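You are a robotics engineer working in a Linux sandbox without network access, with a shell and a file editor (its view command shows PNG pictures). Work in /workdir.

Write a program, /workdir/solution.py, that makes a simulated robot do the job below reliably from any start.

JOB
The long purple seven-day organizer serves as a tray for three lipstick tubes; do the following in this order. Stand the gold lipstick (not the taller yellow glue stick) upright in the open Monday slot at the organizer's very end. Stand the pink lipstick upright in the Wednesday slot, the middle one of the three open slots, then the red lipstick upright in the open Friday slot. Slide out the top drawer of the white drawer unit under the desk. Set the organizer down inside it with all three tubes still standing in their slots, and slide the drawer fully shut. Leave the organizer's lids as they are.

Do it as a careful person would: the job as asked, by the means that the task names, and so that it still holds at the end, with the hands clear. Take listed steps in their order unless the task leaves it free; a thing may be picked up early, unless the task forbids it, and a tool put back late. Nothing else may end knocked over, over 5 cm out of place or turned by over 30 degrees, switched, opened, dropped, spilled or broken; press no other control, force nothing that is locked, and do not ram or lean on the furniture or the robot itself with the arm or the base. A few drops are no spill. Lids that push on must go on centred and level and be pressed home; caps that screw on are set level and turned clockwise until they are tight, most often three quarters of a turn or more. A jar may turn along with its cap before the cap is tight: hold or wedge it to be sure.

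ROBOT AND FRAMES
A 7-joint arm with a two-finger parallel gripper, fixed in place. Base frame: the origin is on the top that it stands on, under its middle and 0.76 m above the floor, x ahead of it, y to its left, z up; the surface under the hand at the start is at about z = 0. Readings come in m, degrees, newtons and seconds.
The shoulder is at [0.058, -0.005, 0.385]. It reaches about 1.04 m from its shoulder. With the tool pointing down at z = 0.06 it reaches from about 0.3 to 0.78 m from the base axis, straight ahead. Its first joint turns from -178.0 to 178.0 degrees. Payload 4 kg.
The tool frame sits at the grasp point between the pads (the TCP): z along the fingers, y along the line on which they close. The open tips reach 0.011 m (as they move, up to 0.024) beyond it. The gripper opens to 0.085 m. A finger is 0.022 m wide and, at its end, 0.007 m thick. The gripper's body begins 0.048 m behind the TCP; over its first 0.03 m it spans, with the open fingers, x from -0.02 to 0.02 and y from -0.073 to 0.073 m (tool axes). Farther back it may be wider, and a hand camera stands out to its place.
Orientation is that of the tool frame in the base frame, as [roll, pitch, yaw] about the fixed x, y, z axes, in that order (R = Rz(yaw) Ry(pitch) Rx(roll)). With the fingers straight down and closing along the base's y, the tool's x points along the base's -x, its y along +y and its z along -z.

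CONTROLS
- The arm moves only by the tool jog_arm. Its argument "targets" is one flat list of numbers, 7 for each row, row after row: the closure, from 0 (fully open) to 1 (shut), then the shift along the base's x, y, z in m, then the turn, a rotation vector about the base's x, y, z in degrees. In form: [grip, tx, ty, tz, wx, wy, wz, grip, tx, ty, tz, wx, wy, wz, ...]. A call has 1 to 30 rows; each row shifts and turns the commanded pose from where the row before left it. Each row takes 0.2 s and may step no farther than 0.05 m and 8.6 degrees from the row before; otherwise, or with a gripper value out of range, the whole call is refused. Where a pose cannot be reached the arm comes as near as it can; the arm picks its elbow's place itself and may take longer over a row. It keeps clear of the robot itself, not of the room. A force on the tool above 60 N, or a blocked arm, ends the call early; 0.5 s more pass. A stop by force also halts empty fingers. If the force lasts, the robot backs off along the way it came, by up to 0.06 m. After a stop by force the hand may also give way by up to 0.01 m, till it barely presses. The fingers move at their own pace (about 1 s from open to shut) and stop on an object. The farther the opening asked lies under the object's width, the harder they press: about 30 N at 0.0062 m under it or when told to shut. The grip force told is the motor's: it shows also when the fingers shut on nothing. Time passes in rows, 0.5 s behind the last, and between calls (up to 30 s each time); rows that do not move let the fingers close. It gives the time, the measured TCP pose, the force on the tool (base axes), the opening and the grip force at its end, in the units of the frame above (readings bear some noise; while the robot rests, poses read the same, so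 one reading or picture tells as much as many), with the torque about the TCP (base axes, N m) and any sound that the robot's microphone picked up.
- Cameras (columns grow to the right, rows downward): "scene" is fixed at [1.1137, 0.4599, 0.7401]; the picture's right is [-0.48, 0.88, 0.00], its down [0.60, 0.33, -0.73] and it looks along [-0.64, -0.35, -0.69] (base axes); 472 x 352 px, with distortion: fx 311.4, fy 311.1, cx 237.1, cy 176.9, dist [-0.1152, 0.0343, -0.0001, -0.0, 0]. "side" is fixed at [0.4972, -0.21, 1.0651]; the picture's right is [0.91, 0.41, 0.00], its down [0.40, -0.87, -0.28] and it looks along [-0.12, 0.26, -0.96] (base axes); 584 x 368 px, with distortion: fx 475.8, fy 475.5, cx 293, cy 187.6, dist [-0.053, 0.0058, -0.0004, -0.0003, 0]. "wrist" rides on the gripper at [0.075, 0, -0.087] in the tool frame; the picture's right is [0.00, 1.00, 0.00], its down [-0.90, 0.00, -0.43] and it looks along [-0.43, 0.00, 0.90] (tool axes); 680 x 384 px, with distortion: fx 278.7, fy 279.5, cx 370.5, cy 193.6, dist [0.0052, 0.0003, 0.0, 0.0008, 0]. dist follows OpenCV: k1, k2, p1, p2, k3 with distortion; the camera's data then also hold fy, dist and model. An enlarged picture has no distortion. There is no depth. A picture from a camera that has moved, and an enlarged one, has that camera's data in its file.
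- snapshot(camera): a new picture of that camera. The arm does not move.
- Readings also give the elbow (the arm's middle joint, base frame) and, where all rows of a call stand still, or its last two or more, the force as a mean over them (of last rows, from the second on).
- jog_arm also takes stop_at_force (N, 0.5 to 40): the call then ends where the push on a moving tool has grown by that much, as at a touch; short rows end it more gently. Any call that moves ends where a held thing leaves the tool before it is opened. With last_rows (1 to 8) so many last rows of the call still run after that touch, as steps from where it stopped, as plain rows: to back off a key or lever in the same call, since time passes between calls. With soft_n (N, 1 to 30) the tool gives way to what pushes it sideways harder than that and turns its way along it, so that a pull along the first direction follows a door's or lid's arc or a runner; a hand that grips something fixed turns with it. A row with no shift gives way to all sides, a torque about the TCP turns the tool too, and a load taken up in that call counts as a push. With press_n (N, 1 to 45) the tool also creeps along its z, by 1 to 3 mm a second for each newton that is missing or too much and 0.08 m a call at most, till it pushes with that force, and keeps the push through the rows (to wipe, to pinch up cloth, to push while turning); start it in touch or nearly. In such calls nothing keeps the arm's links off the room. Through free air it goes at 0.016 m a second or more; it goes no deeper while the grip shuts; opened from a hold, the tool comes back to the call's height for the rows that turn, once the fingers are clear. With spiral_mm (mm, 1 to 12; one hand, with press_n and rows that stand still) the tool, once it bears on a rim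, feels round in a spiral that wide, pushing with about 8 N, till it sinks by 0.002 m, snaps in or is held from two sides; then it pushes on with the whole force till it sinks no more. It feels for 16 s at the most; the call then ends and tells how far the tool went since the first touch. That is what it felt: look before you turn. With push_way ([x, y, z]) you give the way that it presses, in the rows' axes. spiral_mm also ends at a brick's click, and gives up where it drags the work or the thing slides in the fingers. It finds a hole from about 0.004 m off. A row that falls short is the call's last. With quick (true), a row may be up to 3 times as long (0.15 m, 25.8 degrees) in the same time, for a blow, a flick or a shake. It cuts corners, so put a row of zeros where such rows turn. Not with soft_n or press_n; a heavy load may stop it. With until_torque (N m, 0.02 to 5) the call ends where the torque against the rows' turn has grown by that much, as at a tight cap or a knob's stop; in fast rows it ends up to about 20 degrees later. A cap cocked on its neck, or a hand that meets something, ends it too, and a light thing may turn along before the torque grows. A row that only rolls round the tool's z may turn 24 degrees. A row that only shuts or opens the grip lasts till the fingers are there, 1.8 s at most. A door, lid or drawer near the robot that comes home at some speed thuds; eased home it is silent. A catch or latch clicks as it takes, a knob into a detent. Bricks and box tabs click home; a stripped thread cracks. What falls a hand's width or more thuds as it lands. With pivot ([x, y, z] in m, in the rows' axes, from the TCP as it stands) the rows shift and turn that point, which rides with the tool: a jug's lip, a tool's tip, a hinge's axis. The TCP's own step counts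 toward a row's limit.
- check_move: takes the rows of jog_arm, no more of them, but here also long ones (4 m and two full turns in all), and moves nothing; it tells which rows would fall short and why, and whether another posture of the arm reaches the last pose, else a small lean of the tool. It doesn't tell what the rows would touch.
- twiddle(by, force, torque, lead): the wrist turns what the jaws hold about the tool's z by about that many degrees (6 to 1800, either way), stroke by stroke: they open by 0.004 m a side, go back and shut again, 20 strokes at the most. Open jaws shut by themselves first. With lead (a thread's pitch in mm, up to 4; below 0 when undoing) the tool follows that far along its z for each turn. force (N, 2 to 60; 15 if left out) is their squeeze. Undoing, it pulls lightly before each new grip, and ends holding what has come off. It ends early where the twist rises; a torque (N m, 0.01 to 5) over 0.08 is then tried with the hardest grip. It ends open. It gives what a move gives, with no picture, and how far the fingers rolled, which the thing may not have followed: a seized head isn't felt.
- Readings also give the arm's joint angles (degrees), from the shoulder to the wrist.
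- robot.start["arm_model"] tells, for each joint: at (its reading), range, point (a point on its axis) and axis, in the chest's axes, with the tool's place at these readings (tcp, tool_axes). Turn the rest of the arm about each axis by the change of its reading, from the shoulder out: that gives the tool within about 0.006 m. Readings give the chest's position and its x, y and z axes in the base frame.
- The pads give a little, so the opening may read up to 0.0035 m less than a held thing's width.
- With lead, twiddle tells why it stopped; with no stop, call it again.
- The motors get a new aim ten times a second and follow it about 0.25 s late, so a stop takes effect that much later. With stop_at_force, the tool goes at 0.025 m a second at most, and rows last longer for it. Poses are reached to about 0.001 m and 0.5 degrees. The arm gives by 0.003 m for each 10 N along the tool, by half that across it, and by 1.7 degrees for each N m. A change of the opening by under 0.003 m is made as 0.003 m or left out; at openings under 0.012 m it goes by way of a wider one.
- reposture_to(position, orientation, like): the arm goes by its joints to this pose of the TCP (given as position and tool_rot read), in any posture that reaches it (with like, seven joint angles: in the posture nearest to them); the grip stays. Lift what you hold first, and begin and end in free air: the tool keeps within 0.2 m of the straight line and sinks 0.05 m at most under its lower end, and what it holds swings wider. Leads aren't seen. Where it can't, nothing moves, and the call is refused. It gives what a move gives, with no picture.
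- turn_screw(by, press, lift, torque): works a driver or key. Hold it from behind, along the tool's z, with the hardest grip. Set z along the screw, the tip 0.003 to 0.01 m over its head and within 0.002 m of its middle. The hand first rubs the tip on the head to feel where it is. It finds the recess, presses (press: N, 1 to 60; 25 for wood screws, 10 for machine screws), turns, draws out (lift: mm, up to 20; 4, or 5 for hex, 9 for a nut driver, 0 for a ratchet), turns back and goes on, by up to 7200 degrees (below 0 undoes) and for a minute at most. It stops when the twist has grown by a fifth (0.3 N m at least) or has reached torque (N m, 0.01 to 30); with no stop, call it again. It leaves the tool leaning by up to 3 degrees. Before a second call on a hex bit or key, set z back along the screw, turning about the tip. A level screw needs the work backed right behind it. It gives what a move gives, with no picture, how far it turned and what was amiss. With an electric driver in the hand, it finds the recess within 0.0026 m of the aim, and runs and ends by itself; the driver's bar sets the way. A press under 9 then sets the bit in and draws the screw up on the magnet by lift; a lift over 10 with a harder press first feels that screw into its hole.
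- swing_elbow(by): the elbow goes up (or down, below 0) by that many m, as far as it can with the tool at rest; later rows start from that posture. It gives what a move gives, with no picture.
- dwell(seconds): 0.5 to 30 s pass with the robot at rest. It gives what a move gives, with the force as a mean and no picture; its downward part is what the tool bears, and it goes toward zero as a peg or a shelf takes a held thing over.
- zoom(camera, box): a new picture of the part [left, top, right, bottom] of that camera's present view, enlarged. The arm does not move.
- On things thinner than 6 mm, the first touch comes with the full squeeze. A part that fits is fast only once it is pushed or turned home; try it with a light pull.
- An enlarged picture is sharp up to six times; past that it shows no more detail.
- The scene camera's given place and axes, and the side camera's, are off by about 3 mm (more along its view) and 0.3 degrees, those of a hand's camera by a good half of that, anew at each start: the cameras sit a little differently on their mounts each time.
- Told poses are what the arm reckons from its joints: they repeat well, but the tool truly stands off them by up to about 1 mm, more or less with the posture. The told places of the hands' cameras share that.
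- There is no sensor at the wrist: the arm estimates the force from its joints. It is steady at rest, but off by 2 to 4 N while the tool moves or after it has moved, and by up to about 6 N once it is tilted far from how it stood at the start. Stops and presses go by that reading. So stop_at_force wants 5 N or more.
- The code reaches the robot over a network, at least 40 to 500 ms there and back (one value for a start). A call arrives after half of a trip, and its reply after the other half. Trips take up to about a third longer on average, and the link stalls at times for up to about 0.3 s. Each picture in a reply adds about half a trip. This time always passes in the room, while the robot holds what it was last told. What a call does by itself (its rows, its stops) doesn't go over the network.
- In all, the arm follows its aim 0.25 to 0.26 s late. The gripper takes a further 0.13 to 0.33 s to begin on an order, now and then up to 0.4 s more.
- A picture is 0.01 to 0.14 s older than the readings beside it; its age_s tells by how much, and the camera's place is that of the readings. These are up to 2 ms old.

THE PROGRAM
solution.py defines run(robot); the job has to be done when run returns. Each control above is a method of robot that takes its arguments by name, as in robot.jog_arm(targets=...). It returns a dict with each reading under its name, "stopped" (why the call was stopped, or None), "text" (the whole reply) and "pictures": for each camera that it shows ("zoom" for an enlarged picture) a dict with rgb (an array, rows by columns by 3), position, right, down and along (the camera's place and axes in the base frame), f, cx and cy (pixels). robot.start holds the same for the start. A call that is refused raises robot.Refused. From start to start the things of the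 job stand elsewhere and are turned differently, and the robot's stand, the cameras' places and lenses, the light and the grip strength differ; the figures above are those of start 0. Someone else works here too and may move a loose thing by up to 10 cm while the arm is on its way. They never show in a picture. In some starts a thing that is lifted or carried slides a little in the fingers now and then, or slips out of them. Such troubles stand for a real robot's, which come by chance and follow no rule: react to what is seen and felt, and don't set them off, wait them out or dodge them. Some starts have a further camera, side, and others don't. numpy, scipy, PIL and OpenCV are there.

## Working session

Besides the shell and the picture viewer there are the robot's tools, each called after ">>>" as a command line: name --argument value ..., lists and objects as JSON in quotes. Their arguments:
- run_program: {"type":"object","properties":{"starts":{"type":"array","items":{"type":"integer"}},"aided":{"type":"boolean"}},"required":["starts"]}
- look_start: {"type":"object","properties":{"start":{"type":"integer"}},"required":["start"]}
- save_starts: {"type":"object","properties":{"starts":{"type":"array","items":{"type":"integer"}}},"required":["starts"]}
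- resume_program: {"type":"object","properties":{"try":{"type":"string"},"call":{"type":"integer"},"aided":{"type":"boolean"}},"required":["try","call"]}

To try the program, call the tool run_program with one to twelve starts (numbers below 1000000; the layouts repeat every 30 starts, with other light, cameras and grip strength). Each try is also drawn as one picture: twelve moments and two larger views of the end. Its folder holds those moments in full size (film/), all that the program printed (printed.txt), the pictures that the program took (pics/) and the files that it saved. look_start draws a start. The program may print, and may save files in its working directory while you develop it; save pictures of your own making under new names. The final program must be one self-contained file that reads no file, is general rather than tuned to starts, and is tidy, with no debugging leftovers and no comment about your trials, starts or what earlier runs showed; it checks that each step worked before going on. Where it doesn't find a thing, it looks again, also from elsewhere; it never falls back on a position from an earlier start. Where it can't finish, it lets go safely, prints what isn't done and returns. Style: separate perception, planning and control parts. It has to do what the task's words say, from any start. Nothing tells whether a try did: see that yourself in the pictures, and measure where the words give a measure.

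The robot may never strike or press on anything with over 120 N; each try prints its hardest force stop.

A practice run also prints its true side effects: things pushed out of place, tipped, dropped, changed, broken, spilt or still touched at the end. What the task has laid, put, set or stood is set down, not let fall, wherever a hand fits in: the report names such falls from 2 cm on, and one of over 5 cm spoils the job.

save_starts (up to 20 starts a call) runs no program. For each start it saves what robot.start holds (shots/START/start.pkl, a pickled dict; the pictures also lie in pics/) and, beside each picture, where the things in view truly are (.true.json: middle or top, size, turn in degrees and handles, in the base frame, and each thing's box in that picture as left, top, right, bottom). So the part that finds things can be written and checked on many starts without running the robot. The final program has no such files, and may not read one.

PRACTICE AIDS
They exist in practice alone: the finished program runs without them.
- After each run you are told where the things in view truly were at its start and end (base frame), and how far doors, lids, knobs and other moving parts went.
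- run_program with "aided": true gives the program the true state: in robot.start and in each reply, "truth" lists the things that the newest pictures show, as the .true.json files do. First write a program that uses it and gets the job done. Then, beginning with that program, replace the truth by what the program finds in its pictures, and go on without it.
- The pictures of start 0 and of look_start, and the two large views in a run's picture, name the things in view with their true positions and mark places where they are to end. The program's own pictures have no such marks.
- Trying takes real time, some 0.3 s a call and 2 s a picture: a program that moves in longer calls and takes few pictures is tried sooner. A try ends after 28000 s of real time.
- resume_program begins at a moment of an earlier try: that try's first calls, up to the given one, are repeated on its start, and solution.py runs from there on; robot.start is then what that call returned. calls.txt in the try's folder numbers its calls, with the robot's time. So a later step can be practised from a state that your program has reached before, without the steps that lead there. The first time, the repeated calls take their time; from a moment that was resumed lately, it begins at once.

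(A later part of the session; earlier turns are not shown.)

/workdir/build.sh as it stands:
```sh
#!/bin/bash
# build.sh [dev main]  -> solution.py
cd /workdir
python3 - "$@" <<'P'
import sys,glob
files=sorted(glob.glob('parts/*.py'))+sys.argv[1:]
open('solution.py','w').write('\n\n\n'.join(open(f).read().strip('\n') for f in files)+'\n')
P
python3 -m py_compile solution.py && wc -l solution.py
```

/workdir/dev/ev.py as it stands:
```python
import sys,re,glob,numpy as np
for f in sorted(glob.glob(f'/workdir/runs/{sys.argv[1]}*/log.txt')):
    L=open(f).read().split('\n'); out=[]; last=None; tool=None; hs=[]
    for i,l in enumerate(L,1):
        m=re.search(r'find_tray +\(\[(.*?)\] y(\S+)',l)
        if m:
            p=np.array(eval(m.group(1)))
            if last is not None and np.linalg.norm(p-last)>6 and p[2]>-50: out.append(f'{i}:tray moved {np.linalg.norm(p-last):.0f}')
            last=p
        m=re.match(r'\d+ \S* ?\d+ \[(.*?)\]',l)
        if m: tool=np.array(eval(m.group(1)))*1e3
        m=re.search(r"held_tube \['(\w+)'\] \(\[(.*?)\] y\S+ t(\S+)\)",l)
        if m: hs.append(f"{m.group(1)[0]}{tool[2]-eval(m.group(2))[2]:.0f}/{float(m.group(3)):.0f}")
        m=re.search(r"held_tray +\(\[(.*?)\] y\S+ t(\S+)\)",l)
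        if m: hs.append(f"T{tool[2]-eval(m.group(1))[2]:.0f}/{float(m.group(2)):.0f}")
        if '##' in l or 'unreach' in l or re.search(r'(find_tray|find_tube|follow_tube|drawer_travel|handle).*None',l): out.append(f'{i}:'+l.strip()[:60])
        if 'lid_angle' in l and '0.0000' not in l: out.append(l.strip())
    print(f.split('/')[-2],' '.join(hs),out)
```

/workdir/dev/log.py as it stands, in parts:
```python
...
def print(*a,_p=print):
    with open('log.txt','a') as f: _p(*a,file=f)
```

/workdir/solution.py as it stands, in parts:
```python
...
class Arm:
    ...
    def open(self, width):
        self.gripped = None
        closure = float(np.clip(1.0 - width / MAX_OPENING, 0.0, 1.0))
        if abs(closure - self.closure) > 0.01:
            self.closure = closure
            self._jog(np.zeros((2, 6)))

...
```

>>> run_program --starts '[301,314,318,322,323,327,316,329]'

```text
start 301: the program ran to its end; ended at 376 s after 202 calls; force stops 0; side effects: none; picture: runs/030_start301/film.png
truly, at the start (base frame, m): lipstick middle [0.49, -0.05, 0.033], turned 0.0 degrees; pill organizer Monday cell top [0.632, 0.11, 0.004], turned -13.0 degrees; lipstick middle [0.65, -0.06, 0.033], turned 0.0 degrees; pill organizer Wednesday cell top [0.693, 0.096, 0.004], turned -13.0 degrees; lipstick middle [0.47, 0.04, 0.033], turned 0.0 degrees; pill organizer Friday cell top [0.753, 0.082, 0.004], turned -13.0 degrees; desk top drawer middle [0.765, -0.13, -0.171], slid to 0.0 (shut 0.0, open 0.447); pill organizer middle [0.723, 0.089, 0.01], turned -13.0 degrees; lipstick cap middle [0.47, 0.04, 0.052], turned 0.0 degrees; lipstick cap middle [0.49, -0.05, 0.052], turned 0.0 degrees; badge press lever middle [0.43, -0.207, 0.117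], turned to -0.0 degrees (shut 0.0, open 21.0); lipstick cap middle [0.65, -0.06, 0.052], turned 0.0 degrees; seal embosser lever middle [0.58, -0.168, 0.046], turned to -0.0 degrees (shut 0.0, open 7.0); pill organizer monday lid middle [0.64, 0.143, 0.039], turned to 125.0 degrees (shut 0.0, open 125.0); nail polish cap middle [0.25, -0.155, 0.057], turned 180.0 degrees; pill organizer tuesday lid middle [0.662, 0.1, 0.022], turned to -0.0 degrees (shut 0.0, open 125.0)
truly, at the end (base frame, m): lipstick middle [0.634, -0.032, -0.169], turned 89.0 degrees; desk top drawer middle [0.765, -0.13, -0.171], slid to 0.0 (shut 0.0, open 0.447); pill organizer middle [0.665, -0.031, -0.196], turned 1.0 degrees; pill organizer wednesday lid middle [0.634, 0.002, -0.167], turned to 125.0 degrees (shut 0.0, open 125.0); pill organizer monday lid middle [0.572, 0.001, -0.167], turned to 125.0 degrees (shut 0.0, open 125.0); pill organizer friday lid middle [0.696, 0.003, -0.167], turned to 125.0 degrees (shut 0.0, open 125.0); lipstick cap middle [0.634, -0.032, -0.151], turned 89.0 degrees; eraser middle [0.87, 0.01, 0.006], turned -150.0 degrees; crumpled paper middle [0.919, 0.076, 0.023], turned 40.0 degrees; pill organizer tuesday lid middle [0.603, -0.035, -0.184], turned to -0.0 degrees (shut 0.0, open 125.0); pill organizer thursday lid middle [0.665, -0.034, -0.184], turned to 0.0 degrees (shut 0.0, open 125.0); pill organizer saturday lid middle [0.727, -0.033, -0.184], turned to -0.0 degrees (shut 0.0, open 125.0); pill organizer sunday lid middle [0.758, -0.033, -0.184], turned to -0.0 degrees (shut 0.0, open 125.0); blank coaster middle [0.72, -0.14, 0.003], turned 0.0 degrees; seal embosser lever middle [0.58, -0.168, 0.046], turned to -0.0 degrees (shut 0.0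, open 7.0); crumpled paper middle [1.0, 0.08, 0.023], turned 0.0 degrees
truly, parts that move: desk top drawer slides from 0 (shut) to 447 (open) mm: 0 at the start, 0 to 300.8 on the way, 0 at the end; badge press lever turns from 0 (shut) to 21 (open) degrees: -0 at the start, -0 to -0 on the way, -0 at the end; seal embosser lever turns from 0 (shut) to 7 (open) degrees: -0 at the start, -0 to -0 on the way, -0 at the end; pill organizer monday lid turns from 0 (shut) to 125 (open) degrees: 125 at the start, 125 to 125 on the way, 125 at the end; pill organizer tuesday lid turns from 0 (shut) to 125 (open) degrees: -0 at the start, -0 to -0 on the way, -0 at the end; pill organizer wednesday lid turns from 0 (shut) to 125 (open) degrees: 125 at the start, 125 to 125 on the way, 125 at the end; pill organizer friday lid turns from 0 (shut) to 125 (open) degrees: 125 at the start, 125 to 125 on the way, 125 at the end; pill organizer thursday lid turns from 0 (shut) to 125 (open) degrees: -0 at the start, -0 to 0.1 on the way, 0 at the end
The job is done.

start 314: the program ran to its end; ended at 334 s after 202 calls; force stops 0; side effects: none; picture: runs/030_start314/film.png
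truly, at the start (base frame, m): lipstick middle [0.44, -0.05, 0.033], turned 0.0 degrees; pill organizer Monday cell top [0.574, 0.099, 0.004], turned -20.0 degrees; lipstick middle [0.6, -0.06, 0.033], turned 0.0 degrees; pill organizer Wednesday cell top [0.633, 0.078, 0.004], turned -20.0 degrees; lipstick middle [0.42, 0.04, 0.033], turned 0.0 degrees; pill organizer Friday cell top [0.691, 0.058, 0.004], turned -20.0 degrees; desk top drawer middle [0.715, -0.13, -0.171], slid to 0.0 (shut 0.0, open 0.447); pill organizer middle [0.662, 0.068, 0.01], turned -20.0 degrees; badge press lever middle [0.38, -0.207, 0.117], turned to -0.0 degrees (shut 0.0, open 21.0); seal embosser lever middle [0.53, -0.168, 0.046], turned to -0.0 degrees (shut 0.0, open 7.0); lipstick cap middle [0.6, -0.06, 0.052], turned 0.0 degrees; lipstick cap middle [0.44, -0.05, 0.052], turned 0.0 degrees; seal embosser middle [0.53, -0.19, 0.02], turned 180.0 degrees; badge press middle [0.38, -0.25, 0.07], turned 180.0 degrees; heat press start button middle [0.575, -0.338, 0.017], slid to -0.0 (shut 0.0, open 0.002); blank coaster middle [0.67, -0.14, 0.003], turned 0.0 degrees
truly, at the end (base frame, m): desk top drawer middle [0.715, -0.13, -0.171], slid to 0.0 (shut 0.0, open 0.447); pill organizer middle [0.614, -0.032, -0.196], turned 0.0 degrees; pill organizer wednesday lid middle [0.583, 0.002, -0.167], turned to 125.0 degrees (shut 0.0, open 125.0); pill organizer monday lid middle [0.521, 0.002, -0.167], turned to 125.0 degrees (shut 0.0, open 125.0); pill organizer friday lid middle [0.645, 0.003, -0.167], turned to 125.0 degrees (shut 0.0, open 125.0); lipstick cap middle [0.58, -0.032, -0.151], turned 95.0 degrees; lipstick cap middle [0.521, -0.03, -0.151], turned 20.0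 degrees; lipstick cap middle [0.646, -0.031, -0.151], turned 95.0 degrees; eraser middle [0.82, 0.01, 0.006], turned -150.0 degrees; crumpled paper middle [0.869, 0.076, 0.023], turned 40.0 degrees; pill organizer tuesday lid middle [0.552, -0.035, -0.184], turned to -0.0 degrees (shut 0.0, open 125.0); pill organizer thursday lid middle [0.614, -0.035, -0.184], turned to -0.0 degrees (shut 0.0, open 125.0); pill organizer saturday lid middle [0.676, -0.034, -0.184], turned to -0.0 degrees (shut 0.0, open 125.0); pill organizer sunday lid middle [0.707, -0.034, -0.184], turned to -0.0 degrees (shut 0.0, open 125.0); blank coaster middle [0.67, -0.14, 0.003], turned 0.0 degrees; seal embosser lever middle [0.53, -0.168, 0.046], turned to -0.0 degrees (shut 0.0, open 7.0)
truly, parts that move: desk top drawer slides from 0 (shut) to 447 (open) mm: 0 at the start, 0 to 299.5 on the way, 0 at the end; badge press lever turns from 0 (shut) to 21 (open) degrees: -0 at the start, -0 to -0 on the way, -0 at the end; seal embosser lever turns from 0 (shut) to 7 (open) degrees: -0 at the start, -0 to -0 on the way, -0 at the end; heat press start button slides from 0 (shut) to 2 (open) mm: -0 at the start, -0 to -0 on the way, -0 at the end; pill organizer monday lid turns from 0 (shut) to 125 (open) degrees: 125 at the start, 125 to 125 on the way, 125 at the end; pill organizer wednesday lid turns from 0 (shut) to 125 (open) degrees: 125 at the start, 125 to 125 on the way, 125 at the end; pill organizer tuesday lid turns from 0 (shut) to 125 (open) degrees: -0 at the start, -0 to -0 on the way, -0 at the end; pill organizer friday lid turns from 0 (shut) to 125 (open) degrees: 125 at the start, 125 to 125 on the way, 125 at the end
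The job is done.

start 318: the program ran to its end; ended at 393 s after 226 calls; force stops 0; side effects: none; picture: runs/030_start318/film.png
truly, at the start (base frame, m): lipstick middle [0.44, -0.05, 0.033], turned 0.0 degrees; pill organizer Monday cell top [0.498, 0.108, 0.004], turned -13.0 degrees; lipstick middle [0.6, -0.06, 0.033], turned 0.0 degrees; pill organizer Wednesday cell top [0.558, 0.093, 0.004], turned -13.0 degrees; lipstick middle [0.42, 0.04, 0.033], turned 0.0 degrees; pill organizer Friday cell top [0.618, 0.079, 0.004], turned -13.0 degrees; desk top drawer middle [0.715, -0.13, -0.171], slid to 0.0 (shut 0.0, open 0.447); pill organizer middle [0.588, 0.086, 0.01], turned -13.0 degrees; pill organizer monday lid middle [0.505, 0.141, 0.039], turned to 125.0 degrees (shut 0.0, open 125.0); lipstick cap middle [0.42, 0.04, 0.052], turned 0.0 degrees; pill organizer wednesday lid middle [0.566, 0.126, 0.039], turned to 125.0 degrees (shut 0.0, open 125.0); pill organizer tuesday lid middle [0.527, 0.097, 0.022], turned to -0.0 degrees (shut 0.0, open 125.0)
truly, at the end (base frame, m): desk top drawer middle [0.715, -0.13, -0.171], slid to 0.0 (shut 0.0, open 0.447); pill organizer middle [0.616, -0.03, -0.196], turned 0.0 degrees; pill organizer wednesday lid middle [0.585, 0.004, -0.167], turned to 125.0 degrees (shut 0.0, open 125.0); pill organizer monday lid middle [0.523, 0.004, -0.167], turned to 125.0 degrees (shut 0.0, open 125.0); pill organizer friday lid middle [0.647, 0.004, -0.167], turned to 125.0 degrees (shut 0.0, open 125.0); lipstick cap middle [0.585, -0.029, -0.151], turned 103.0 degrees; lipstick cap middle [0.523, -0.029, -0.151], turned 59.0 degrees; lipstick cap middle [0.643, -0.029, -0.151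], turned 89.0 degrees; eraser middle [0.82, 0.01, 0.006], turned -150.0 degrees; crumpled paper middle [0.869, 0.076, 0.023], turned 40.0 degrees; pill organizer tuesday lid middle [0.554, -0.033, -0.184], turned to -0.0 degrees (shut 0.0, open 125.0); pill organizer thursday lid middle [0.616, -0.033, -0.184], turned to -0.0 degrees (shut 0.0, open 125.0); pill organizer saturday lid middle [0.678, -0.033, -0.184], turned to -0.0 degrees (shut 0.0, open 125.0); pill organizer sunday lid middle [0.709, -0.033, -0.184], turned to -0.0 degrees (shut 0.0, open 125.0); blank coaster middle [0.67, -0.14, 0.003], turned 0.0 degrees; seal embosser lever middle [0.53, -0.168, 0.046], turned to -0.0 degrees (shut 0.0, open 7.0)
truly, parts that move: desk top drawer slides from 0 (shut) to 447 (open) mm: 0 at the start, 0 to 300.2 on the way, 0 at the end; pill organizer monday lid turns from 0 (shut) to 125 (open) degrees: 125 at the start, 125 to 125 on the way, 125 at the end; pill organizer wednesday lid turns from 0 (shut) to 125 (open) degrees: 125 at the start, 125 to 125 on the way, 125 at the end; pill organizer tuesday lid turns from 0 (shut) to 125 (open) degrees: -0 at the start, -0 to -0 on the way, -0 at the end; pill organizer friday lid turns from 0 (shut) to 125 (open) degrees: 125 at the start, 125 to 125 on the way, 125 at the end; pill organizer thursday lid turns from 0 (shut) to 125 (open) degrees: -0 at the start, -0 to 1.4 on the way, -0 at the end; pill organizer saturday lid turns from 0 (shut) to 125 (open) degrees: -0 at the start, -0 to -0 on the way, -0 at the end; badge press lever turns from 0 (shut) to 21 (open) degrees: -0 at the start, -0 to -0 on the way, -0 at the end
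The job is done.

start 322: the program ran to its end; ended at 330 s after 201 calls; force stops 0; side effects: none; picture: runs/030_start322/film.png
truly, at the start (base frame, m): lipstick middle [0.44, -0.05, 0.033], turned 0.0 degrees; pill organizer Monday cell top [0.55, 0.138, 0.004], turned -99.0 degrees; lipstick middle [0.6, -0.06, 0.033], turned 0.0 degrees; pill organizer Wednesday cell top [0.541, 0.077, 0.004], turned -99.0 degrees; lipstick middle [0.42, 0.04, 0.033], turned 0.0 degrees; pill organizer Friday cell top [0.531, 0.015, 0.004], turned -99.0 degrees; desk top drawer middle [0.715, -0.13, -0.171], slid to 0.0 (shut 0.0, open 0.447); pill organizer middle [0.536, 0.046, 0.01], turned -99.0 degrees
truly, at the end (base frame, m): lipstick middle [0.707, -0.031, -0.169], turned -96.0 degrees; lipstick middle [0.645, -0.032, -0.169], turned -96.0 degrees; lipstick middle [0.582, -0.03, -0.169], turned -96.0 degrees; desk top drawer middle [0.715, -0.13, -0.171], slid to 0.0 (shut 0.0, open 0.447); pill organizer middle [0.614, -0.03, -0.196], turned -180.0 degrees; lipstick cap middle [0.582, -0.03, -0.151], turned -96.0 degrees; lipstick cap middle [0.645, -0.032, -0.151], turned -96.0 degrees; eraser middle [0.82, 0.01, 0.006], turned -150.0 degrees; pill organizer saturday lid middle [0.552, -0.027, -0.184], turned to -0.0 degrees (shut 0.0, open 125.0); crumpled paper middle [0.869, 0.076, 0.023], turned 40.0 degrees; pill organizer thursday lid middle [0.614, -0.027, -0.184], turned to -0.0 degrees (shut 0.0, open 125.0); pill organizer sunday lid middle [0.521, -0.027, -0.184], turned to -0.0 degrees (shut 0.0, open 125.0); lipstick cap middle [0.707, -0.031, -0.151], turned -96.0 degrees; pill organizer tuesday lid middle [0.676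, -0.027, -0.184], turned to -0.0 degrees (shut 0.0, open 125.0); pill organizer friday lid middle [0.583, -0.064, -0.167], turned to 125.0 degrees (shut 0.0, open 125.0); pill organizer wednesday lid middle [0.645, -0.064, -0.167], turned to 125.0 degrees (shut 0.0, open 125.0)
truly, parts that move: desk top drawer slides from 0 (shut) to 447 (open) mm: 0 at the start, 0 to 298.8 on the way, 0 at the end; pill organizer monday lid turns from 0 (shut) to 125 (open) degrees: 125 at the start, 125 to 125 on the way, 125 at the end; pill organizer wednesday lid turns from 0 (shut) to 125 (open) degrees: 125 at the start, 125 to 125 on the way, 125 at the end; pill organizer tuesday lid turns from 0 (shut) to 125 (open) degrees: -0 at the start, -0 to -0 on the way, -0 at the end; pill organizer thursday lid turns from 0 (shut) to 125 (open) degrees: -0 at the start, -0 to -0 on the way, -0 at the end; pill organizer friday lid turns from 0 (shut) to 125 (open) degrees: 125 at the start, 125 to 125 on the way, 125 at the end; pill organizer saturday lid turns from 0 (shut) to 125 (open) degrees: -0 at the start, -0 to -0 on the way, -0 at the end; badge press lever turns from 0 (shut) to 21 (open) degrees: -0 at the start, -0 to -0 on the way, -0 at the end
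The job is done.

start 323: the program ran to its end; ended at 346 s after 203 calls; force stops 0; side effects: none; picture: runs/030_start323/film.png
truly, at the start (base frame, m): lipstick middle [0.49, -0.05, 0.033], turned 0.0 degrees; pill organizer Monday cell top [0.551, 0.104, 0.004], turned -1.0 degrees; lipstick middle [0.65, -0.06, 0.033], turned 0.0 degrees; pill organizer Wednesday cell top [0.613, 0.103, 0.004], turned -1.0 degrees; lipstick middle [0.47, 0.04, 0.033], turned 0.0 degrees; pill organizer Friday cell top [0.675, 0.103, 0.004], turned -1.0 degrees; desk top drawer middle [0.765, -0.13, -0.171], slid to 0.0 (shut 0.0, open 0.447); pill organizer middle [0.644, 0.103, 0.01], turned -1.0 degrees; badge press lever middle [0.43, -0.207, 0.117], turned to -0.0 degrees (shut 0.0, open 21.0); seal embosser lever middle [0.58, -0.168, 0.046], turned to -0.0 degrees (shut 0.0, open 7.0); lipstick cap middle [0.49, -0.05, 0.052], turned 0.0 degrees; badge press middle [0.43, -0.25, 0.07], turned 180.0 degrees; seal embosser middle [0.58, -0.19, 0.02], turned 180.0 degrees; lipstick cap middle [0.65, -0.06, 0.052], turned 0.0 degrees; lipstick cap middle [0.47, 0.04, 0.052], turned 0.0 degrees; badge blank middle [0.33, -0.174, 0.005], turned -162.0 degrees
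truly, at the end (base frame, m): desk top drawer middle [0.765, -0.13, -0.171], slid to 0.0 (shut 0.0, open 0.447); pill organizer middle [0.666, -0.034, -0.196], turned 1.0 degrees; pill organizer wednesday lid middle [0.635, 0.0, -0.167], turned to 125.0 degrees (shut 0.0, open 125.0); pill organizer monday lid middle [0.573, -0.001, -0.167], turned to 125.0 degrees (shut 0.0, open 125.0); pill organizer friday lid middle [0.697, 0.001, -0.167], turned to 125.0 degrees (shut 0.0, open 125.0); lipstick cap middle [0.635, -0.034, -0.151], turned 166.0 degrees; lipstick cap middle [0.573, -0.034, -0.151], turned 76.0 degrees; lipstick cap middle [0.698, -0.033, -0.151], turned 92.0 degrees; eraser middle [0.87, 0.01, 0.006], turned -150.0 degrees; crumpled paper middle [0.919, 0.076, 0.023], turned 40.0 degrees; pill organizer tuesday lid middle [0.604, -0.037, -0.184], turned to -0.0 degrees (shut 0.0, open 125.0); pill organizer thursday lid middle [0.666, -0.037, -0.184], turned to 0.0 degrees (shut 0.0, open 125.0); pill organizer saturday lid middle [0.728, -0.036, -0.184], turned to -0.0 degrees (shut 0.0, open 125.0); pill organizer sunday lid middle [0.759, -0.035, -0.184], turned to -0.0 degrees (shut 0.0, open 125.0); blank coaster middle [0.72, -0.14, 0.003], turned 0.0 degrees; seal embosser lever middle [0.58, -0.168, 0.046], turned to -0.0 degrees (shut 0.0, open 7.0)
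truly, parts that move: desk top drawer slides from 0 (shut) to 447 (open) mm: 0 at the start, 0 to 299.8 on the way, 0 at the end; badge press lever turns from 0 (shut) to 21 (open) degrees: -0 at the start, -0 to -0 on the way, -0 at the end; seal embosser lever turns from 0 (shut) to 7 (open) degrees: -0 at the start, -0 to -0 on the way, -0 at the end; pill organizer monday lid turns from 0 (shut) to 125 (open) degrees: 125 at the start, 125 to 125 on the way, 125 at the end; pill organizer wednesday lid turns from 0 (shut) to 125 (open) degrees: 125 at the start, 125 to 125 on the way, 125 at the end; pill organizer friday lid turns from 0 (shut) to 125 (open) degrees: 125 at the start, 125 to 125 on the way, 125 at the end; pill organizer tuesday lid turns from 0 (shut) to 125 (open) degrees: -0 at the start, -0 to -0 on the way, -0 at the end; pill organizer thursday lid turns from 0 (shut) to 125 (open) degrees: -0 at the start, -0 to 0.1 on the way, 0 at the end
The job is done.

start 327: the program ran to its end; ended at 339 s after 201 calls; force stops 0; side effects: none; picture: runs/030_start327/film.png
truly, at the start (base frame, m): lipstick middle [0.44, -0.05, 0.033], turned 0.0 degrees; pill organizer Monday cell top [0.637, 0.047, 0.004], turned 156.0 degrees; lipstick middle [0.6, -0.06, 0.033], turned 0.0 degrees; pill organizer Wednesday cell top [0.58, 0.072, 0.004], turned 156.0 degrees; lipstick middle [0.42, 0.04, 0.033], turned 0.0 degrees; pill organizer Friday cell top [0.524, 0.098, 0.004], turned 156.0 degrees; desk top drawer middle [0.715, -0.13, -0.171], slid to 0.0 (shut 0.0, open 0.447); pill organizer middle [0.552, 0.085, 0.01], turned 156.0 degrees; lipstick cap middle [0.6, -0.06, 0.052], turned 0.0 degrees; badge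 press lever middle [0.38, -0.207, 0.117], turned to -0.0 degrees (shut 0.0, open 21.0); seal embosser lever middle [0.53, -0.168, 0.046], turned to -0.0 degrees (shut 0.0, open 7.0); lipstick cap middle [0.44, -0.05, 0.052], turned 0.0 degrees; pill organizer wednesday lid middle [0.566, 0.041, 0.039], turned to 125.0 degrees (shut 0.0, open 125.0); pill organizer monday lid middle [0.623, 0.016, 0.039], turned to 125.0 degrees (shut 0.0, open 125.0); lipstick cap middle [0.42, 0.04, 0.052], turned 0.0 degrees; pill organizer friday lid middle [0.51, 0.067, 0.039], turned to 125.0 degrees (shut 0.0, open 125.0)
truly, at the end (base frame, m): lipstick middle [0.707, -0.031, -0.169], turned 99.0 degrees; lipstick middle [0.642, -0.031, -0.169], turned 84.0 degrees; lipstick middle [0.583, -0.031, -0.169], turned 129.0 degrees; desk top drawer middle [0.715, -0.13, -0.171], slid to 0.0 (shut 0.0, open 0.447); pill organizer middle [0.614, -0.032, -0.196], turned -180.0 degrees; lipstick cap middle [0.583, -0.031, -0.151], turned 129.0 degrees; lipstick cap middle [0.642, -0.031, -0.151], turned 84.0 degrees; eraser middle [0.82, 0.01, 0.006], turned -150.0 degrees; pill organizer saturday lid middle [0.552, -0.029, -0.184], turned to -0.0 degrees (shut 0.0, open 125.0); crumpled paper middle [0.869, 0.076, 0.023], turned 40.0 degrees; pill organizer thursday lid middle [0.614, -0.029, -0.184], turned to 0.0 degrees (shut 0.0, open 125.0); pill organizer sunday lid middle [0.521, -0.029, -0.184], turned to -0.0 degrees (shut 0.0, open 125.0); lipstick cap middle [0.707, -0.031, -0.151], turned 99.0 degrees; pill organizer tuesday lid middle [0.676, -0.029, -0.184], turned to -0.0 degrees (shut 0.0, open 125.0); pill organizer friday lid middle [0.583, -0.066, -0.167], turned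 to 125.0 degrees (shut 0.0, open 125.0); pill organizer wednesday lid middle [0.645, -0.066, -0.167], turned to 125.0 degrees (shut 0.0, open 125.0)
truly, parts that move: desk top drawer slides from 0 (shut) to 447 (open) mm: 0 at the start, 0 to 299.7 on the way, 0 at the end; badge press lever turns from 0 (shut) to 21 (open) degrees: -0 at the start, -0 to -0 on the way, -0 at the end; seal embosser lever turns from 0 (shut) to 7 (open) degrees: -0 at the start, -0 to -0 on the way, -0 at the end; pill organizer wednesday lid turns from 0 (shut) to 125 (open) degrees: 125 at the start, 125 to 125 on the way, 125 at the end; pill organizer monday lid turns from 0 (shut) to 125 (open) degrees: 125 at the start, 125 to 125 on the way, 125 at the end; pill organizer friday lid turns from 0 (shut) to 125 (open) degrees: 125 at the start, 125 to 125 on the way, 125 at the end; pill organizer sunday lid turns from 0 (shut) to 125 (open) degrees: -0 at the start, -0 to -0 on the way, -0 at the end; pill organizer saturday lid turns from 0 (shut) to 125 (open) degrees: -0 at the start, -0 to -0 on the way, -0 at the end
The job is done.

start 316: the program ran to its end; ended at 338 s after 201 calls; force stops 0; side effects: none; picture: runs/030_start316/film.png
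truly, at the start (base frame, m): lipstick middle [0.39, -0.05, 0.033], turned 0.0 degrees; pill organizer Monday cell top [0.575, 0.099, 0.004], turned -148.0 degrees; lipstick middle [0.55, -0.06, 0.033], turned 0.0 degrees; pill organizer Wednesday cell top [0.522, 0.066, 0.004], turned -148.0 degrees; lipstick middle [0.37, 0.04, 0.033], turned 0.0 degrees; pill organizer Friday cell top [0.47, 0.034, 0.004], turned -148.0 degrees; desk top drawer middle [0.665, -0.13, -0.171], slid to 0.0 (shut 0.0, open 0.447); pill organizer middle [0.496, 0.05, 0.01], turned -148.0 degrees; seal embosser lever middle [0.48, -0.168, 0.046], turned to -0.0 degrees (shut 0.0, open 7.0); badge press lever middle [0.33, -0.207, 0.117], turned to -0.0 degrees (shut 0.0, open 21.0); lipstick cap middle [0.55, -0.06, 0.052], turned 0.0 degrees; seal embosser middle [0.48, -0.19, 0.02], turned 180.0 degrees; lipstick cap middle [0.39, -0.05, 0.052], turned 0.0 degrees; blank coaster middle [0.62, -0.14, 0.003], turned 0.0 degrees; pill organizer friday lid middle [0.487, 0.005, 0.039], turned to 125.0 degrees (shut 0.0, open 125.0); heat press start button middle [0.525, -0.338, 0.017], slid to -0.0 (shut 0.0, open 0.002)
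truly, at the end (base frame, m): desk top drawer middle [0.665, -0.13, -0.171], slid to 0.0 (shut 0.0, open 0.447); pill organizer middle [0.566, -0.03, -0.196], turned 180.0 degrees; lipstick cap middle [0.536, -0.031, -0.151], turned -92.0 degrees; lipstick cap middle [0.598, -0.031, -0.151], turned -92.0 degrees; eraser middle [0.77, 0.01, 0.006], turned -150.0 degrees; pill organizer saturday lid middle [0.504, -0.026, -0.184], turned to -0.0 degrees (shut 0.0, open 125.0); crumpled paper middle [0.819, 0.076, 0.023], turned 40.0 degrees; pill organizer thursday lid middle [0.566, -0.027, -0.184], turned to -0.0 degrees (shut 0.0, open 125.0); pill organizer sunday lid middle [0.473, -0.026, -0.184], turned to -0.0 degrees (shut 0.0, open 125.0); lipstick cap middle [0.66, -0.031, -0.151], turned -121.0 degrees; pill organizer tuesday lid middle [0.628, -0.027, -0.184], turned to -0.0 degrees (shut 0.0, open 125.0); pill organizer friday lid middle [0.535, -0.063, -0.167], turned to 125.0 degrees (shut 0.0, open 125.0); pill organizer wednesday lid middle [0.597, -0.064, -0.167], turned to 125.0 degrees (shut 0.0, open 125.0); pill organizer monday lid middle [0.659, -0.064, -0.167], turned to 125.0 degrees (shut 0.0, open 125.0); blank coaster middle [0.62, -0.14, 0.003], turned 0.0 degrees; seal embosser lever middle [0.48, -0.168, 0.046], turned to -0.0 degrees (shut 0.0, open 7.0)
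truly, parts that move: desk top drawer slides from 0 (shut) to 447 (open) mm: 0 at the start, 0 to 300.7 on the way, 0 at the end; seal embosser lever turns from 0 (shut) to 7 (open) degrees: -0 at the start, -0 to -0 on the way, -0 at the end; badge press lever turns from 0 (shut) to 21 (open) degrees: -0 at the start, -0 to -0 on the way, -0 at the end; pill organizer friday lid turns from 0 (shut) to 125 (open) degrees: 125 at the start, 125 to 125 on the way, 125 at the end; heat press start button slides from 0 (shut) to 2 (open) mm: -0 at the start, -0 to -0 on the way, -0 at the end; pill organizer sunday lid turns from 0 (shut) to 125 (open) degrees: -0 at the start, -0 to -0 on the way, -0 at the end; pill organizer wednesday lid turns from 0 (shut) to 125 (open) degrees: 125 at the start, 125 to 125 on the way, 125 at the end; pill organizer thursday lid turns from 0 (shut) to 125 (open) degrees: -0 at the start, -0 to 0.3 on the way, -0 at the end
The job is done.

start 329: the program ran to its end; ended at 350 s after 203 calls; force stops 0; side effects: none; picture: runs/030_start329/film.png
truly, at the start (base frame, m): lipstick middle [0.44, -0.05, 0.033], turned 0.0 degrees; pill organizer Monday cell top [0.574, -0.007, 0.004], turned 14.0 degrees; lipstick middle [0.6, -0.06, 0.033], turned 0.0 degrees; pill organizer Wednesday cell top [0.634, 0.008, 0.004], turned 14.0 degrees; lipstick middle [0.42, 0.04, 0.033], turned 0.0 degrees; pill organizer Friday cell top [0.694, 0.024, 0.004], turned 14.0 degrees; desk top drawer middle [0.715, -0.13, -0.171], slid to 0.0 (shut 0.0, open 0.447); pill organizer middle [0.664, 0.016, 0.01], turned 14.0 degrees; lipstick cap middle [0.42, 0.04, 0.052], turned 0.0 degrees; lipstick cap middle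 [0.44, -0.05, 0.052], turned 0.0 degrees; pill organizer monday lid middle [0.565, 0.026, 0.039], turned to 125.0 degrees (shut 0.0, open 125.0); pill organizer wednesday lid middle [0.626, 0.041, 0.039], turned to 125.0 degrees (shut 0.0, open 125.0); pill organizer tuesday lid middle [0.605, -0.002, 0.022], turned to -0.0 degrees (shut 0.0, open 125.0); lipstick cap middle [0.6, -0.06, 0.052], turned 0.0 degrees; pill organizer friday lid middle [0.686, 0.057, 0.039], turned to 125.0 degrees (shut 0.0, open 125.0); badge press lever middle [0.38, -0.207, 0.117], turned to -0.0 degrees (shut 0.0, open 21.0)
truly, at the end (base frame, m): desk top drawer middle [0.715, -0.13, -0.171], slid to 0.0 (shut 0.0, open 0.447); pill organizer middle [0.614, -0.033, -0.196], turned 0.0 degrees; pill organizer wednesday lid middle [0.583, 0.001, -0.167], turned to 125.0 degrees (shut 0.0, open 125.0); pill organizer monday lid middle [0.521, 0.001, -0.167], turned to 125.0 degrees (shut 0.0, open 125.0); pill organizer friday lid middle [0.645, 0.001, -0.167], turned to 125.0 degrees (shut 0.0, open 125.0); lipstick cap middle [0.583, -0.032, -0.151], turned -59.0 degrees; lipstick cap middle [0.645, -0.033, -0.151], turned -89.0 degrees; eraser middle [0.82, 0.01, 0.006], turned -150.0 degrees; crumpled paper middle [0.869, 0.076, 0.023], turned 40.0 degrees; pill organizer tuesday lid middle [0.552, -0.036, -0.184], turned to -0.0 degrees (shut 0.0, open 125.0); pill organizer thursday lid middle [0.614, -0.036, -0.184], turned to -0.0 degrees (shut 0.0, open 125.0); pill organizer saturday lid middle [0.676, -0.035, -0.184], turned to -0.0 degrees (shut 0.0, open 125.0); pill organizer sunday lid middle [0.707, -0.035, -0.184], turned to -0.0 degrees (shut 0.0, open 125.0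); blank coaster middle [0.67, -0.14, 0.003], turned 0.0 degrees; seal embosser lever middle [0.53, -0.168, 0.046], turned to -0.0 degrees (shut 0.0, open 7.0); crumpled paper middle [0.95, 0.08, 0.023], turned 0.0 degrees
truly, parts that move: desk top drawer slides from 0 (shut) to 447 (open) mm: 0 at the start, 0 to 300.3 on the way, 0 at the end; pill organizer monday lid turns from 0 (shut) to 125 (open) degrees: 125 at the start, 125 to 125 on the way, 125 at the end; pill organizer wednesday lid turns from 0 (shut) to 125 (open) degrees: 125 at the start, 125 to 125 on the way, 125 at the end; pill organizer tuesday lid turns from 0 (shut) to 125 (open) degrees: -0 at the start, -0 to -0 on the way, -0 at the end; pill organizer friday lid turns from 0 (shut) to 125 (open) degrees: 125 at the start, 125 to 125 on the way, 125 at the end; badge press lever turns from 0 (shut) to 21 (open) degrees: -0 at the start, -0 to -0 on the way, -0 at the end; pill organizer thursday lid turns from 0 (shut) to 125 (open) degrees: -0 at the start, -0 to -0 on the way, -0 at the end; seal embosser lever turns from 0 (shut) to 7 (open) degrees: -0 at the start, -0 to -0 on the way, -0 at the end
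The job is done.
```

```bash
cd /workdir/dev; cp ../solution.py ../old/solution_030_wrap.py; rm -rf ../old/parts_030; cp -r ../parts ../old/parts_030; python3 ev.py 030; for f in ../runs/030_*/log.txt; do echo $f | cut -d/ -f3; grep -o "^[0-9]* [a-z_<]*_\(NEAR\|CLUT\)[A-Z0-9_]*" $f | grep -v "insert_tube<seat_tube_NEAR\|release_tube\|take_tray_NEAR0\|set_tray_down_NEAR0\|close_drawer" | cut -d' ' -f2 | tr '\n' ' '; echo; done
```

```text
030_start301 g59/0 g58/0 g58/1 p59/0 p59/3 p58/0 r58/2 r58/2 r57/2 T24/0 T24/0 ['13:tray moved 11', '257:## The job is done.']
030_start314 g58/2 g58/2 g58/2 p59/0 p60/5 p59/0 r58/0 r58/0 r58/0 T23/0 T24/0 ['257:## The job is done.']
030_start316 g59/1 g59/2 g59/2 p58/0 p58/2 p58/2 r59/2 r58/1 r59/1 T24/0 T24/1 ['13:tray moved 8', '256:## The job is done.']
030_start318 g58/2 g57/2 g57/2 p59/1 p59/2 p59/1 r84/3 r83/3 r58/1 r58/1 r58/1 T24/1 T24/0 ['13:tray moved 9', '283:## The job is done.']
030_start322 g58/0 g58/0 g58/0 p59/0 p59/0 p59/0 r58/0 r57/0 r57/0 T24/0 T24/0 ['256:## The job is done.']
030_start323 g58/0 g59/0 g60/0 p57/0 p57/0 p57/0 r58/0 r59/0 r59/0 T24/0 T24/0 ['13:tray moved 7', '258:## The job is done.']
030_start327 g60/2 g59/1 g60/1 p59/1 p59/1 p58/1 r59/2 r59/2 r59/2 T23/0 T23/0 ['256:## The job is done.']
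030_start329 g59/0 g58/0 g58/2 p60/0 p60/1 p59/1 r59/0 r59/0 r59/2 T24/1 T25/0 ['258:## The job is done.']
030_start301

030_start314

030_start316

030_start318

030_start322

030_start323

030_start327

030_start329
```

```bash
cd /workdir; for r in runs/*; do [ -d $r/pics ] && [ -f $r/pics/000_wrist.png ] && [ ! -f $r/pics/000_side.png ] && echo "no side: $r"; done; for r in shots/*; do ls $r/pics | grep -q side || echo "no side: $r"; done; ./build.sh; python3 - <<'E'
import ast,re
s=open('/workdir/solution.py').read()
print(max(len(l) for l in s.split('\n')))
t=ast.parse(s)
names=[n.name for n in ast.walk(t) if isinstance(n,(ast.FunctionDef,ast.ClassDef))]
for n in t.body:
    if isinstance(n,ast.Assign):
        names+=[x.id for tg in n.targets for x in ast.walk(tg) if isinstance(x,ast.Name)]
print([n for n in names if len(re.findall(r'\b'+n+r'\b',s))<2 and not n.startswith('__')])
print(re.findall(r'(?i)\b(?:debug|truth|trial|pickle|open\(\'|todo)\w*',s))
E
cat parts/00_head.py; python3 -m pyflakes solution.py 2>&1 | head
```

```text
1743 solution.py
120
['run']
[]
"""Stand three lipsticks in a pill organizer and put the organizer away in the top drawer."""

import itertools

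import cv2
import numpy as np
from scipy import ndimage
from scipy.optimize import least_squares
from scipy.spatial import cKDTree
from scipy.spatial.transform import Rotation
python3.13: No module named pyflakes
```

View /workdir/runs/030_start318/film.png

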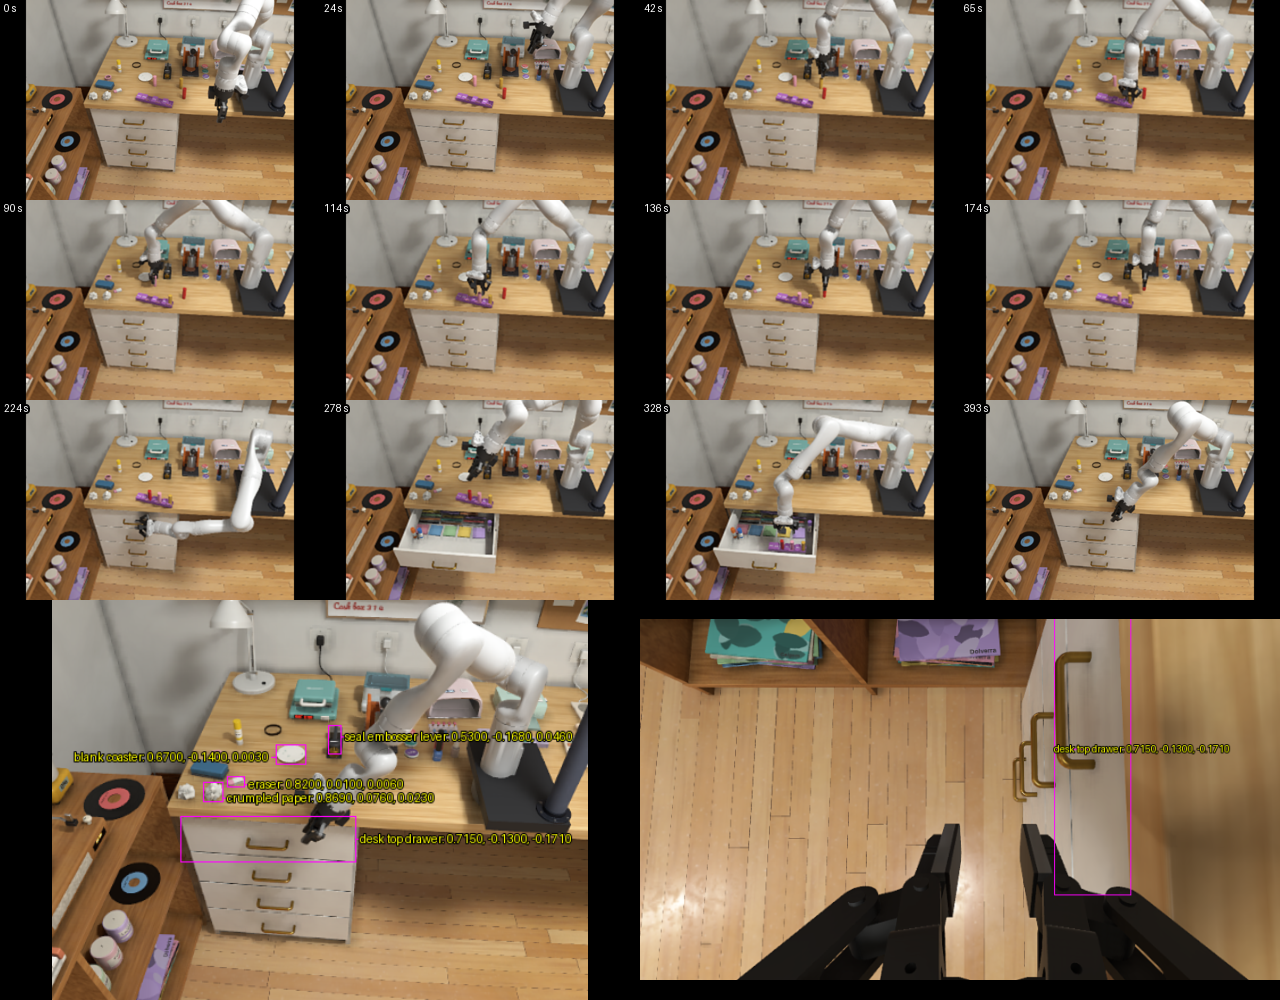

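```bash
cd /workdir; cp solution.py old/solution_031.py; md5sum solution.py
```

```text
ebb6c87b1b483c6b0eec46da279df2ea  solution.py
```

>>> run_program --starts '[600,602,603,604,608,615,617,620,621,624,625,626]'

```text
start 600: the program ran to its end; ended at 371 s after 202 calls; force stops 0; side effects: none; picture: runs/031_start600/film.png
truly, at the start (base frame, m): lipstick middle [0.39, -0.05, 0.033], turned 0.0 degrees; pill organizer Monday cell top [0.525, 0.034, 0.004], turned 24.0 degrees; lipstick middle [0.55, -0.06, 0.033], turned 0.0 degrees; pill organizer Wednesday cell top [0.582, 0.059, 0.004], turned 24.0 degrees; lipstick middle [0.37, 0.04, 0.033], turned 0.0 degrees; pill organizer Friday cell top [0.638, 0.085, 0.004], turned 24.0 degrees; desk top drawer middle [0.665, -0.13, -0.171], slid to 0.0 (shut 0.0, open 0.447); pill organizer middle [0.61, 0.072, 0.01], turned 24.0 degrees; lipstick cap middle [0.37, 0.04, 0.052], turned 0.0 degrees
truly, at the end (base frame, m): desk top drawer middle [0.665, -0.13, -0.171], slid to 0.0 (shut 0.0, open 0.447); pill organizer middle [0.564, -0.032, -0.196], turned 0.0 degrees; pill organizer wednesday lid middle [0.533, 0.002, -0.167], turned to 125.0 degrees (shut 0.0, open 125.0); pill organizer monday lid middle [0.471, 0.002, -0.167], turned to 125.0 degrees (shut 0.0, open 125.0); pill organizer friday lid middle [0.595, 0.002, -0.167], turned to 125.0 degrees (shut 0.0, open 125.0); lipstick cap middle [0.534, -0.032, -0.151], turned -84.0 degrees; lipstick cap middle [0.472, -0.032, -0.151], turned -144.0 degrees; lipstick cap middle [0.596, -0.033, -0.151], turned -85.0 degrees; eraser middle [0.77, 0.01, 0.006], turned -150.0 degrees; crumpled paper middle [0.819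, 0.076, 0.023], turned 40.0 degrees; pill organizer tuesday lid middle [0.502, -0.035, -0.184], turned to -0.0 degrees (shut 0.0, open 125.0); pill organizer thursday lid middle [0.564, -0.035, -0.184], turned to -0.0 degrees (shut 0.0, open 125.0); pill organizer saturday lid middle [0.626, -0.035, -0.184], turned to -0.0 degrees (shut 0.0, open 125.0); pill organizer sunday lid middle [0.657, -0.035, -0.184], turned to -0.0 degrees (shut 0.0, open 125.0); blank coaster middle [0.62, -0.14, 0.003], turned 0.0 degrees; seal embosser lever middle [0.48, -0.168, 0.046], turned to -0.0 degrees (shut 0.0, open 7.0)
truly, parts that move: desk top drawer slides from 0 (shut) to 447 (open) mm: 0 at the start, 0 to 299.3 on the way, 0 at the end; pill organizer wednesday lid turns from 0 (shut) to 125 (open) degrees: 125 at the start, 125 to 125 on the way, 125 at the end; pill organizer monday lid turns from 0 (shut) to 125 (open) degrees: 125 at the start, 125 to 125 on the way, 125 at the end; pill organizer friday lid turns from 0 (shut) to 125 (open) degrees: 125 at the start, 125 to 125 on the way, 125 at the end; pill organizer tuesday lid turns from 0 (shut) to 125 (open) degrees: -0 at the start, -0 to -0 on the way, -0 at the end; pill organizer thursday lid turns from 0 (shut) to 125 (open) degrees: -0 at the start, -0 to -0 on the way, -0 at the end; pill organizer saturday lid turns from 0 (shut) to 125 (open) degrees: -0 at the start, -0 to -0 on the way, -0 at the end; seal embosser lever turns from 0 (shut) to 7 (open) degrees: -0 at the start, -0 to -0 on the way, -0 at the end
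The job is done.

start 602: the program ran to its end; ended at 338 s after 203 calls; force stops 0; side effects: none; picture: runs/031_start602/film.png
truly, at the start (base frame, m): lipstick middle [0.44, -0.05, 0.033], turned 0.0 degrees; pill organizer Monday cell top [0.502, 0.074, 0.004], turned 7.0 degrees; lipstick middle [0.6, -0.06, 0.033], turned 0.0 degrees; pill organizer Wednesday cell top [0.563, 0.082, 0.004], turned 7.0 degrees; lipstick middle [0.42, 0.04, 0.033], turned 0.0 degrees; pill organizer Friday cell top [0.625, 0.09, 0.004], turned 7.0 degrees; desk top drawer middle [0.715, -0.13, -0.171], slid to 0.0 (shut 0.0, open 0.447); pill organizer middle [0.594, 0.086, 0.01], turned 7.0 degrees; lipstick cap middle [0.6, -0.06, 0.052], turned 0.0 degrees; seal embosser lever middle [0.53, -0.168, 0.046], turned to -0.0 degrees (shut 0.0, open 7.0); lipstick cap middle [0.44, -0.05, 0.052], turned 0.0 degrees; badge press lever middle [0.38, -0.207, 0.117], turned to -0.0 degrees (shut 0.0, open 21.0); lipstick cap middle [0.42, 0.04, 0.052], turned 0.0 degrees; seal embosser middle [0.53, -0.19, 0.02], turned 180.0 degrees; pill organizer tuesday lid middle [0.533, 0.075, 0.022], turned to -0.0 degrees (shut 0.0, open 125.0); blank coaster middle [0.67, -0.14, 0.003], turned 0.0 degrees
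truly, at the end (base frame, m): desk top drawer middle [0.715, -0.13, -0.171], slid to 0.0 (shut 0.0, open 0.447); pill organizer middle [0.617, -0.031, -0.196], turned 0.0 degrees; pill organizer wednesday lid middle [0.586, 0.003, -0.167], turned to 125.0 degrees (shut 0.0, open 125.0); pill organizer monday lid middle [0.524, 0.002, -0.167], turned to 125.0 degrees (shut 0.0, open 125.0); pill organizer friday lid middle [0.648, 0.003, -0.167], turned to 125.0 degrees (shut 0.0, open 125.0); lipstick cap middle [0.587, -0.031, -0.151], turned -82.0 degrees; lipstick cap middle [0.524, -0.031, -0.151], turned 83.0 degrees; lipstick cap middle [0.648, -0.03, -0.151], turned 83.0 degrees; eraser middle [0.82, 0.01, 0.006], turned -150.0 degrees; crumpled paper middle [0.869, 0.076, 0.023], turned 40.0 degrees; pill organizer tuesday lid middle [0.555, -0.035, -0.184], turned to -0.0 degrees (shut 0.0, open 125.0); pill organizer thursday lid middle [0.617, -0.034, -0.184], turned to -0.0 degrees (shut 0.0, open 125.0); pill organizer saturday lid middle [0.679, -0.034, -0.184], turned to -0.0 degrees (shut 0.0, open 125.0); pill organizer sunday lid middle [0.71, -0.034, -0.184], turned to -0.0 degrees (shut 0.0, open 125.0); blank coaster middle [0.67, -0.14, 0.003], turned 0.0 degrees; seal embosser lever middle [0.53, -0.168, 0.046], turned to -0.0 degrees (shut 0.0, open 7.0)
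truly, parts that move: desk top drawer slides from 0 (shut) to 447 (open) mm: 0 at the start, 0 to 299.2 on the way, 0 at the end; seal embosser lever turns from 0 (shut) to 7 (open) degrees: -0 at the start, -0 to -0 on the way, -0 at the end; badge press lever turns from 0 (shut) to 21 (open) degrees: -0 at the start, -0 to -0 on the way, -0 at the end; pill organizer tuesday lid turns from 0 (shut) to 125 (open) degrees: -0 at the start, -0 to -0 on the way, -0 at the end; pill organizer monday lid turns from 0 (shut) to 125 (open) degrees: 125 at the start, 125 to 125 on the way, 125 at the end; pill organizer wednesday lid turns from 0 (shut) to 125 (open) degrees: 125 at the start, 125 to 125 on the way, 125 at the end; pill organizer friday lid turns from 0 (shut) to 125 (open) degrees: 125 at the start, 125 to 125 on the way, 125 at the end; pill organizer thursday lid turns from 0 (shut) to 125 (open) degrees: -0 at the start, -0 to -0 on the way, -0 at the end
The job is done.

start 603: the program ran to its end; ended at 379 s after 202 calls; force stops 0; side effects: none; picture: runs/031_start603/film.png
truly, at the start (base frame, m): lipstick middle [0.39, -0.05, 0.033], turned 0.0 degrees; pill organizer Monday cell top [0.486, 0.08, 0.004], turned -22.0 degrees; lipstick middle [0.55, -0.06, 0.033], turned 0.0 degrees; pill organizer Wednesday cell top [0.543, 0.057, 0.004], turned -22.0 degrees; lipstick middle [0.37, 0.04, 0.033], turned 0.0 degrees; pill organizer Friday cell top [0.601, 0.033, 0.004], turned -22.0 degrees; desk top drawer middle [0.665, -0.13, -0.171], slid to 0.0 (shut 0.0, open 0.447); pill organizer middle [0.572, 0.045, 0.01], turned -22.0 degrees; pill organizer monday lid middle [0.499, 0.112, 0.039], turned to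 125.0 degrees (shut 0.0, open 125.0); pill organizer wednesday lid middle [0.556, 0.088, 0.039], turned to 125.0 degrees (shut 0.0, open 125.0); pill organizer tuesday lid middle [0.513, 0.066, 0.022], turned to -0.0 degrees (shut 0.0, open 125.0); pill organizer friday lid middle [0.614, 0.065, 0.039], turned to 125.0 degrees (shut 0.0, open 125.0); lipstick cap middle [0.37, 0.04, 0.052], turned 0.0 degrees; pill organizer thursday lid middle [0.571, 0.042, 0.022], turned to -0.0 degrees (shut 0.0, open 125.0); pill organizer saturday lid middle [0.628, 0.019, 0.022], turned to -0.0 degrees (shut 0.0, open 125.0); lipstick cap middle [0.55, -0.06, 0.052], turned 0.0 degrees
truly, at the end (base frame, m): lipstick middle [0.472, -0.032, -0.169], turned 83.0 degrees; lipstick middle [0.538, -0.033, -0.169], turned 83.0 degrees; lipstick middle [0.593, -0.026, -0.169], turned 53.0 degrees; desk top drawer middle [0.665, -0.13, -0.171], slid to 0.0 (shut 0.0, open 0.447); pill organizer middle [0.566, -0.032, -0.196], turned 0.0 degrees; pill organizer wednesday lid middle [0.535, 0.002, -0.167], turned to 125.0 degrees (shut 0.0, open 125.0); pill organizer monday lid middle [0.473, 0.002, -0.167], turned to 125.0 degrees (shut 0.0, open 125.0); pill organizer friday lid middle [0.597, 0.002, -0.167], turned to 125.0 degrees (shut 0.0, open 125.0); lipstick cap middle [0.538, -0.033, -0.151], turned 83.0 degrees; lipstick cap middle [0.593, -0.026, -0.151], turned 53.0 degrees; lipstick cap middle [0.472, -0.032, -0.151], turned 83.0 degrees; eraser middle [0.77, 0.01, 0.006], turned -150.0 degrees; crumpled paper middle [0.819, 0.076, 0.023], turned 40.0 degrees; pill organizer tuesday lid middle [0.504, -0.035, -0.184], turned to -0.0 degrees (shut 0.0, open 125.0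); pill organizer thursday lid middle [0.566, -0.035, -0.184], turned to 0.0 degrees (shut 0.0, open 125.0); pill organizer saturday lid middle [0.628, -0.035, -0.184], turned to -0.0 degrees (shut 0.0, open 125.0)
truly, parts that move: desk top drawer slides from 0 (shut) to 447 (open) mm: 0 at the start, 0 to 299.9 on the way, 0 at the end; pill organizer monday lid turns from 0 (shut) to 125 (open) degrees: 125 at the start, 125 to 125 on the way, 125 at the end; pill organizer wednesday lid turns from 0 (shut) to 125 (open) degrees: 125 at the start, 125 to 125 on the way, 125 at the end; pill organizer tuesday lid turns from 0 (shut) to 125 (open) degrees: -0 at the start, -0 to -0 on the way, -0 at the end; pill organizer friday lid turns from 0 (shut) to 125 (open) degrees: 125 at the start, 125 to 125 on the way, 125 at the end; pill organizer thursday lid turns from 0 (shut) to 125 (open) degrees: -0 at the start, -0 to 0.1 on the way, 0 at the end; pill organizer saturday lid turns from 0 (shut) to 125 (open) degrees: -0 at the start, -0 to -0 on the way, -0 at the end; badge press lever turns from 0 (shut) to 21 (open) degrees: -0 at the start, -0 to -0 on the way, -0 at the end
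The job is done.

start 604: the program ran to its end; ended at 351 s after 201 calls; force stops 0; side effects: none; picture: runs/031_start604/film.png
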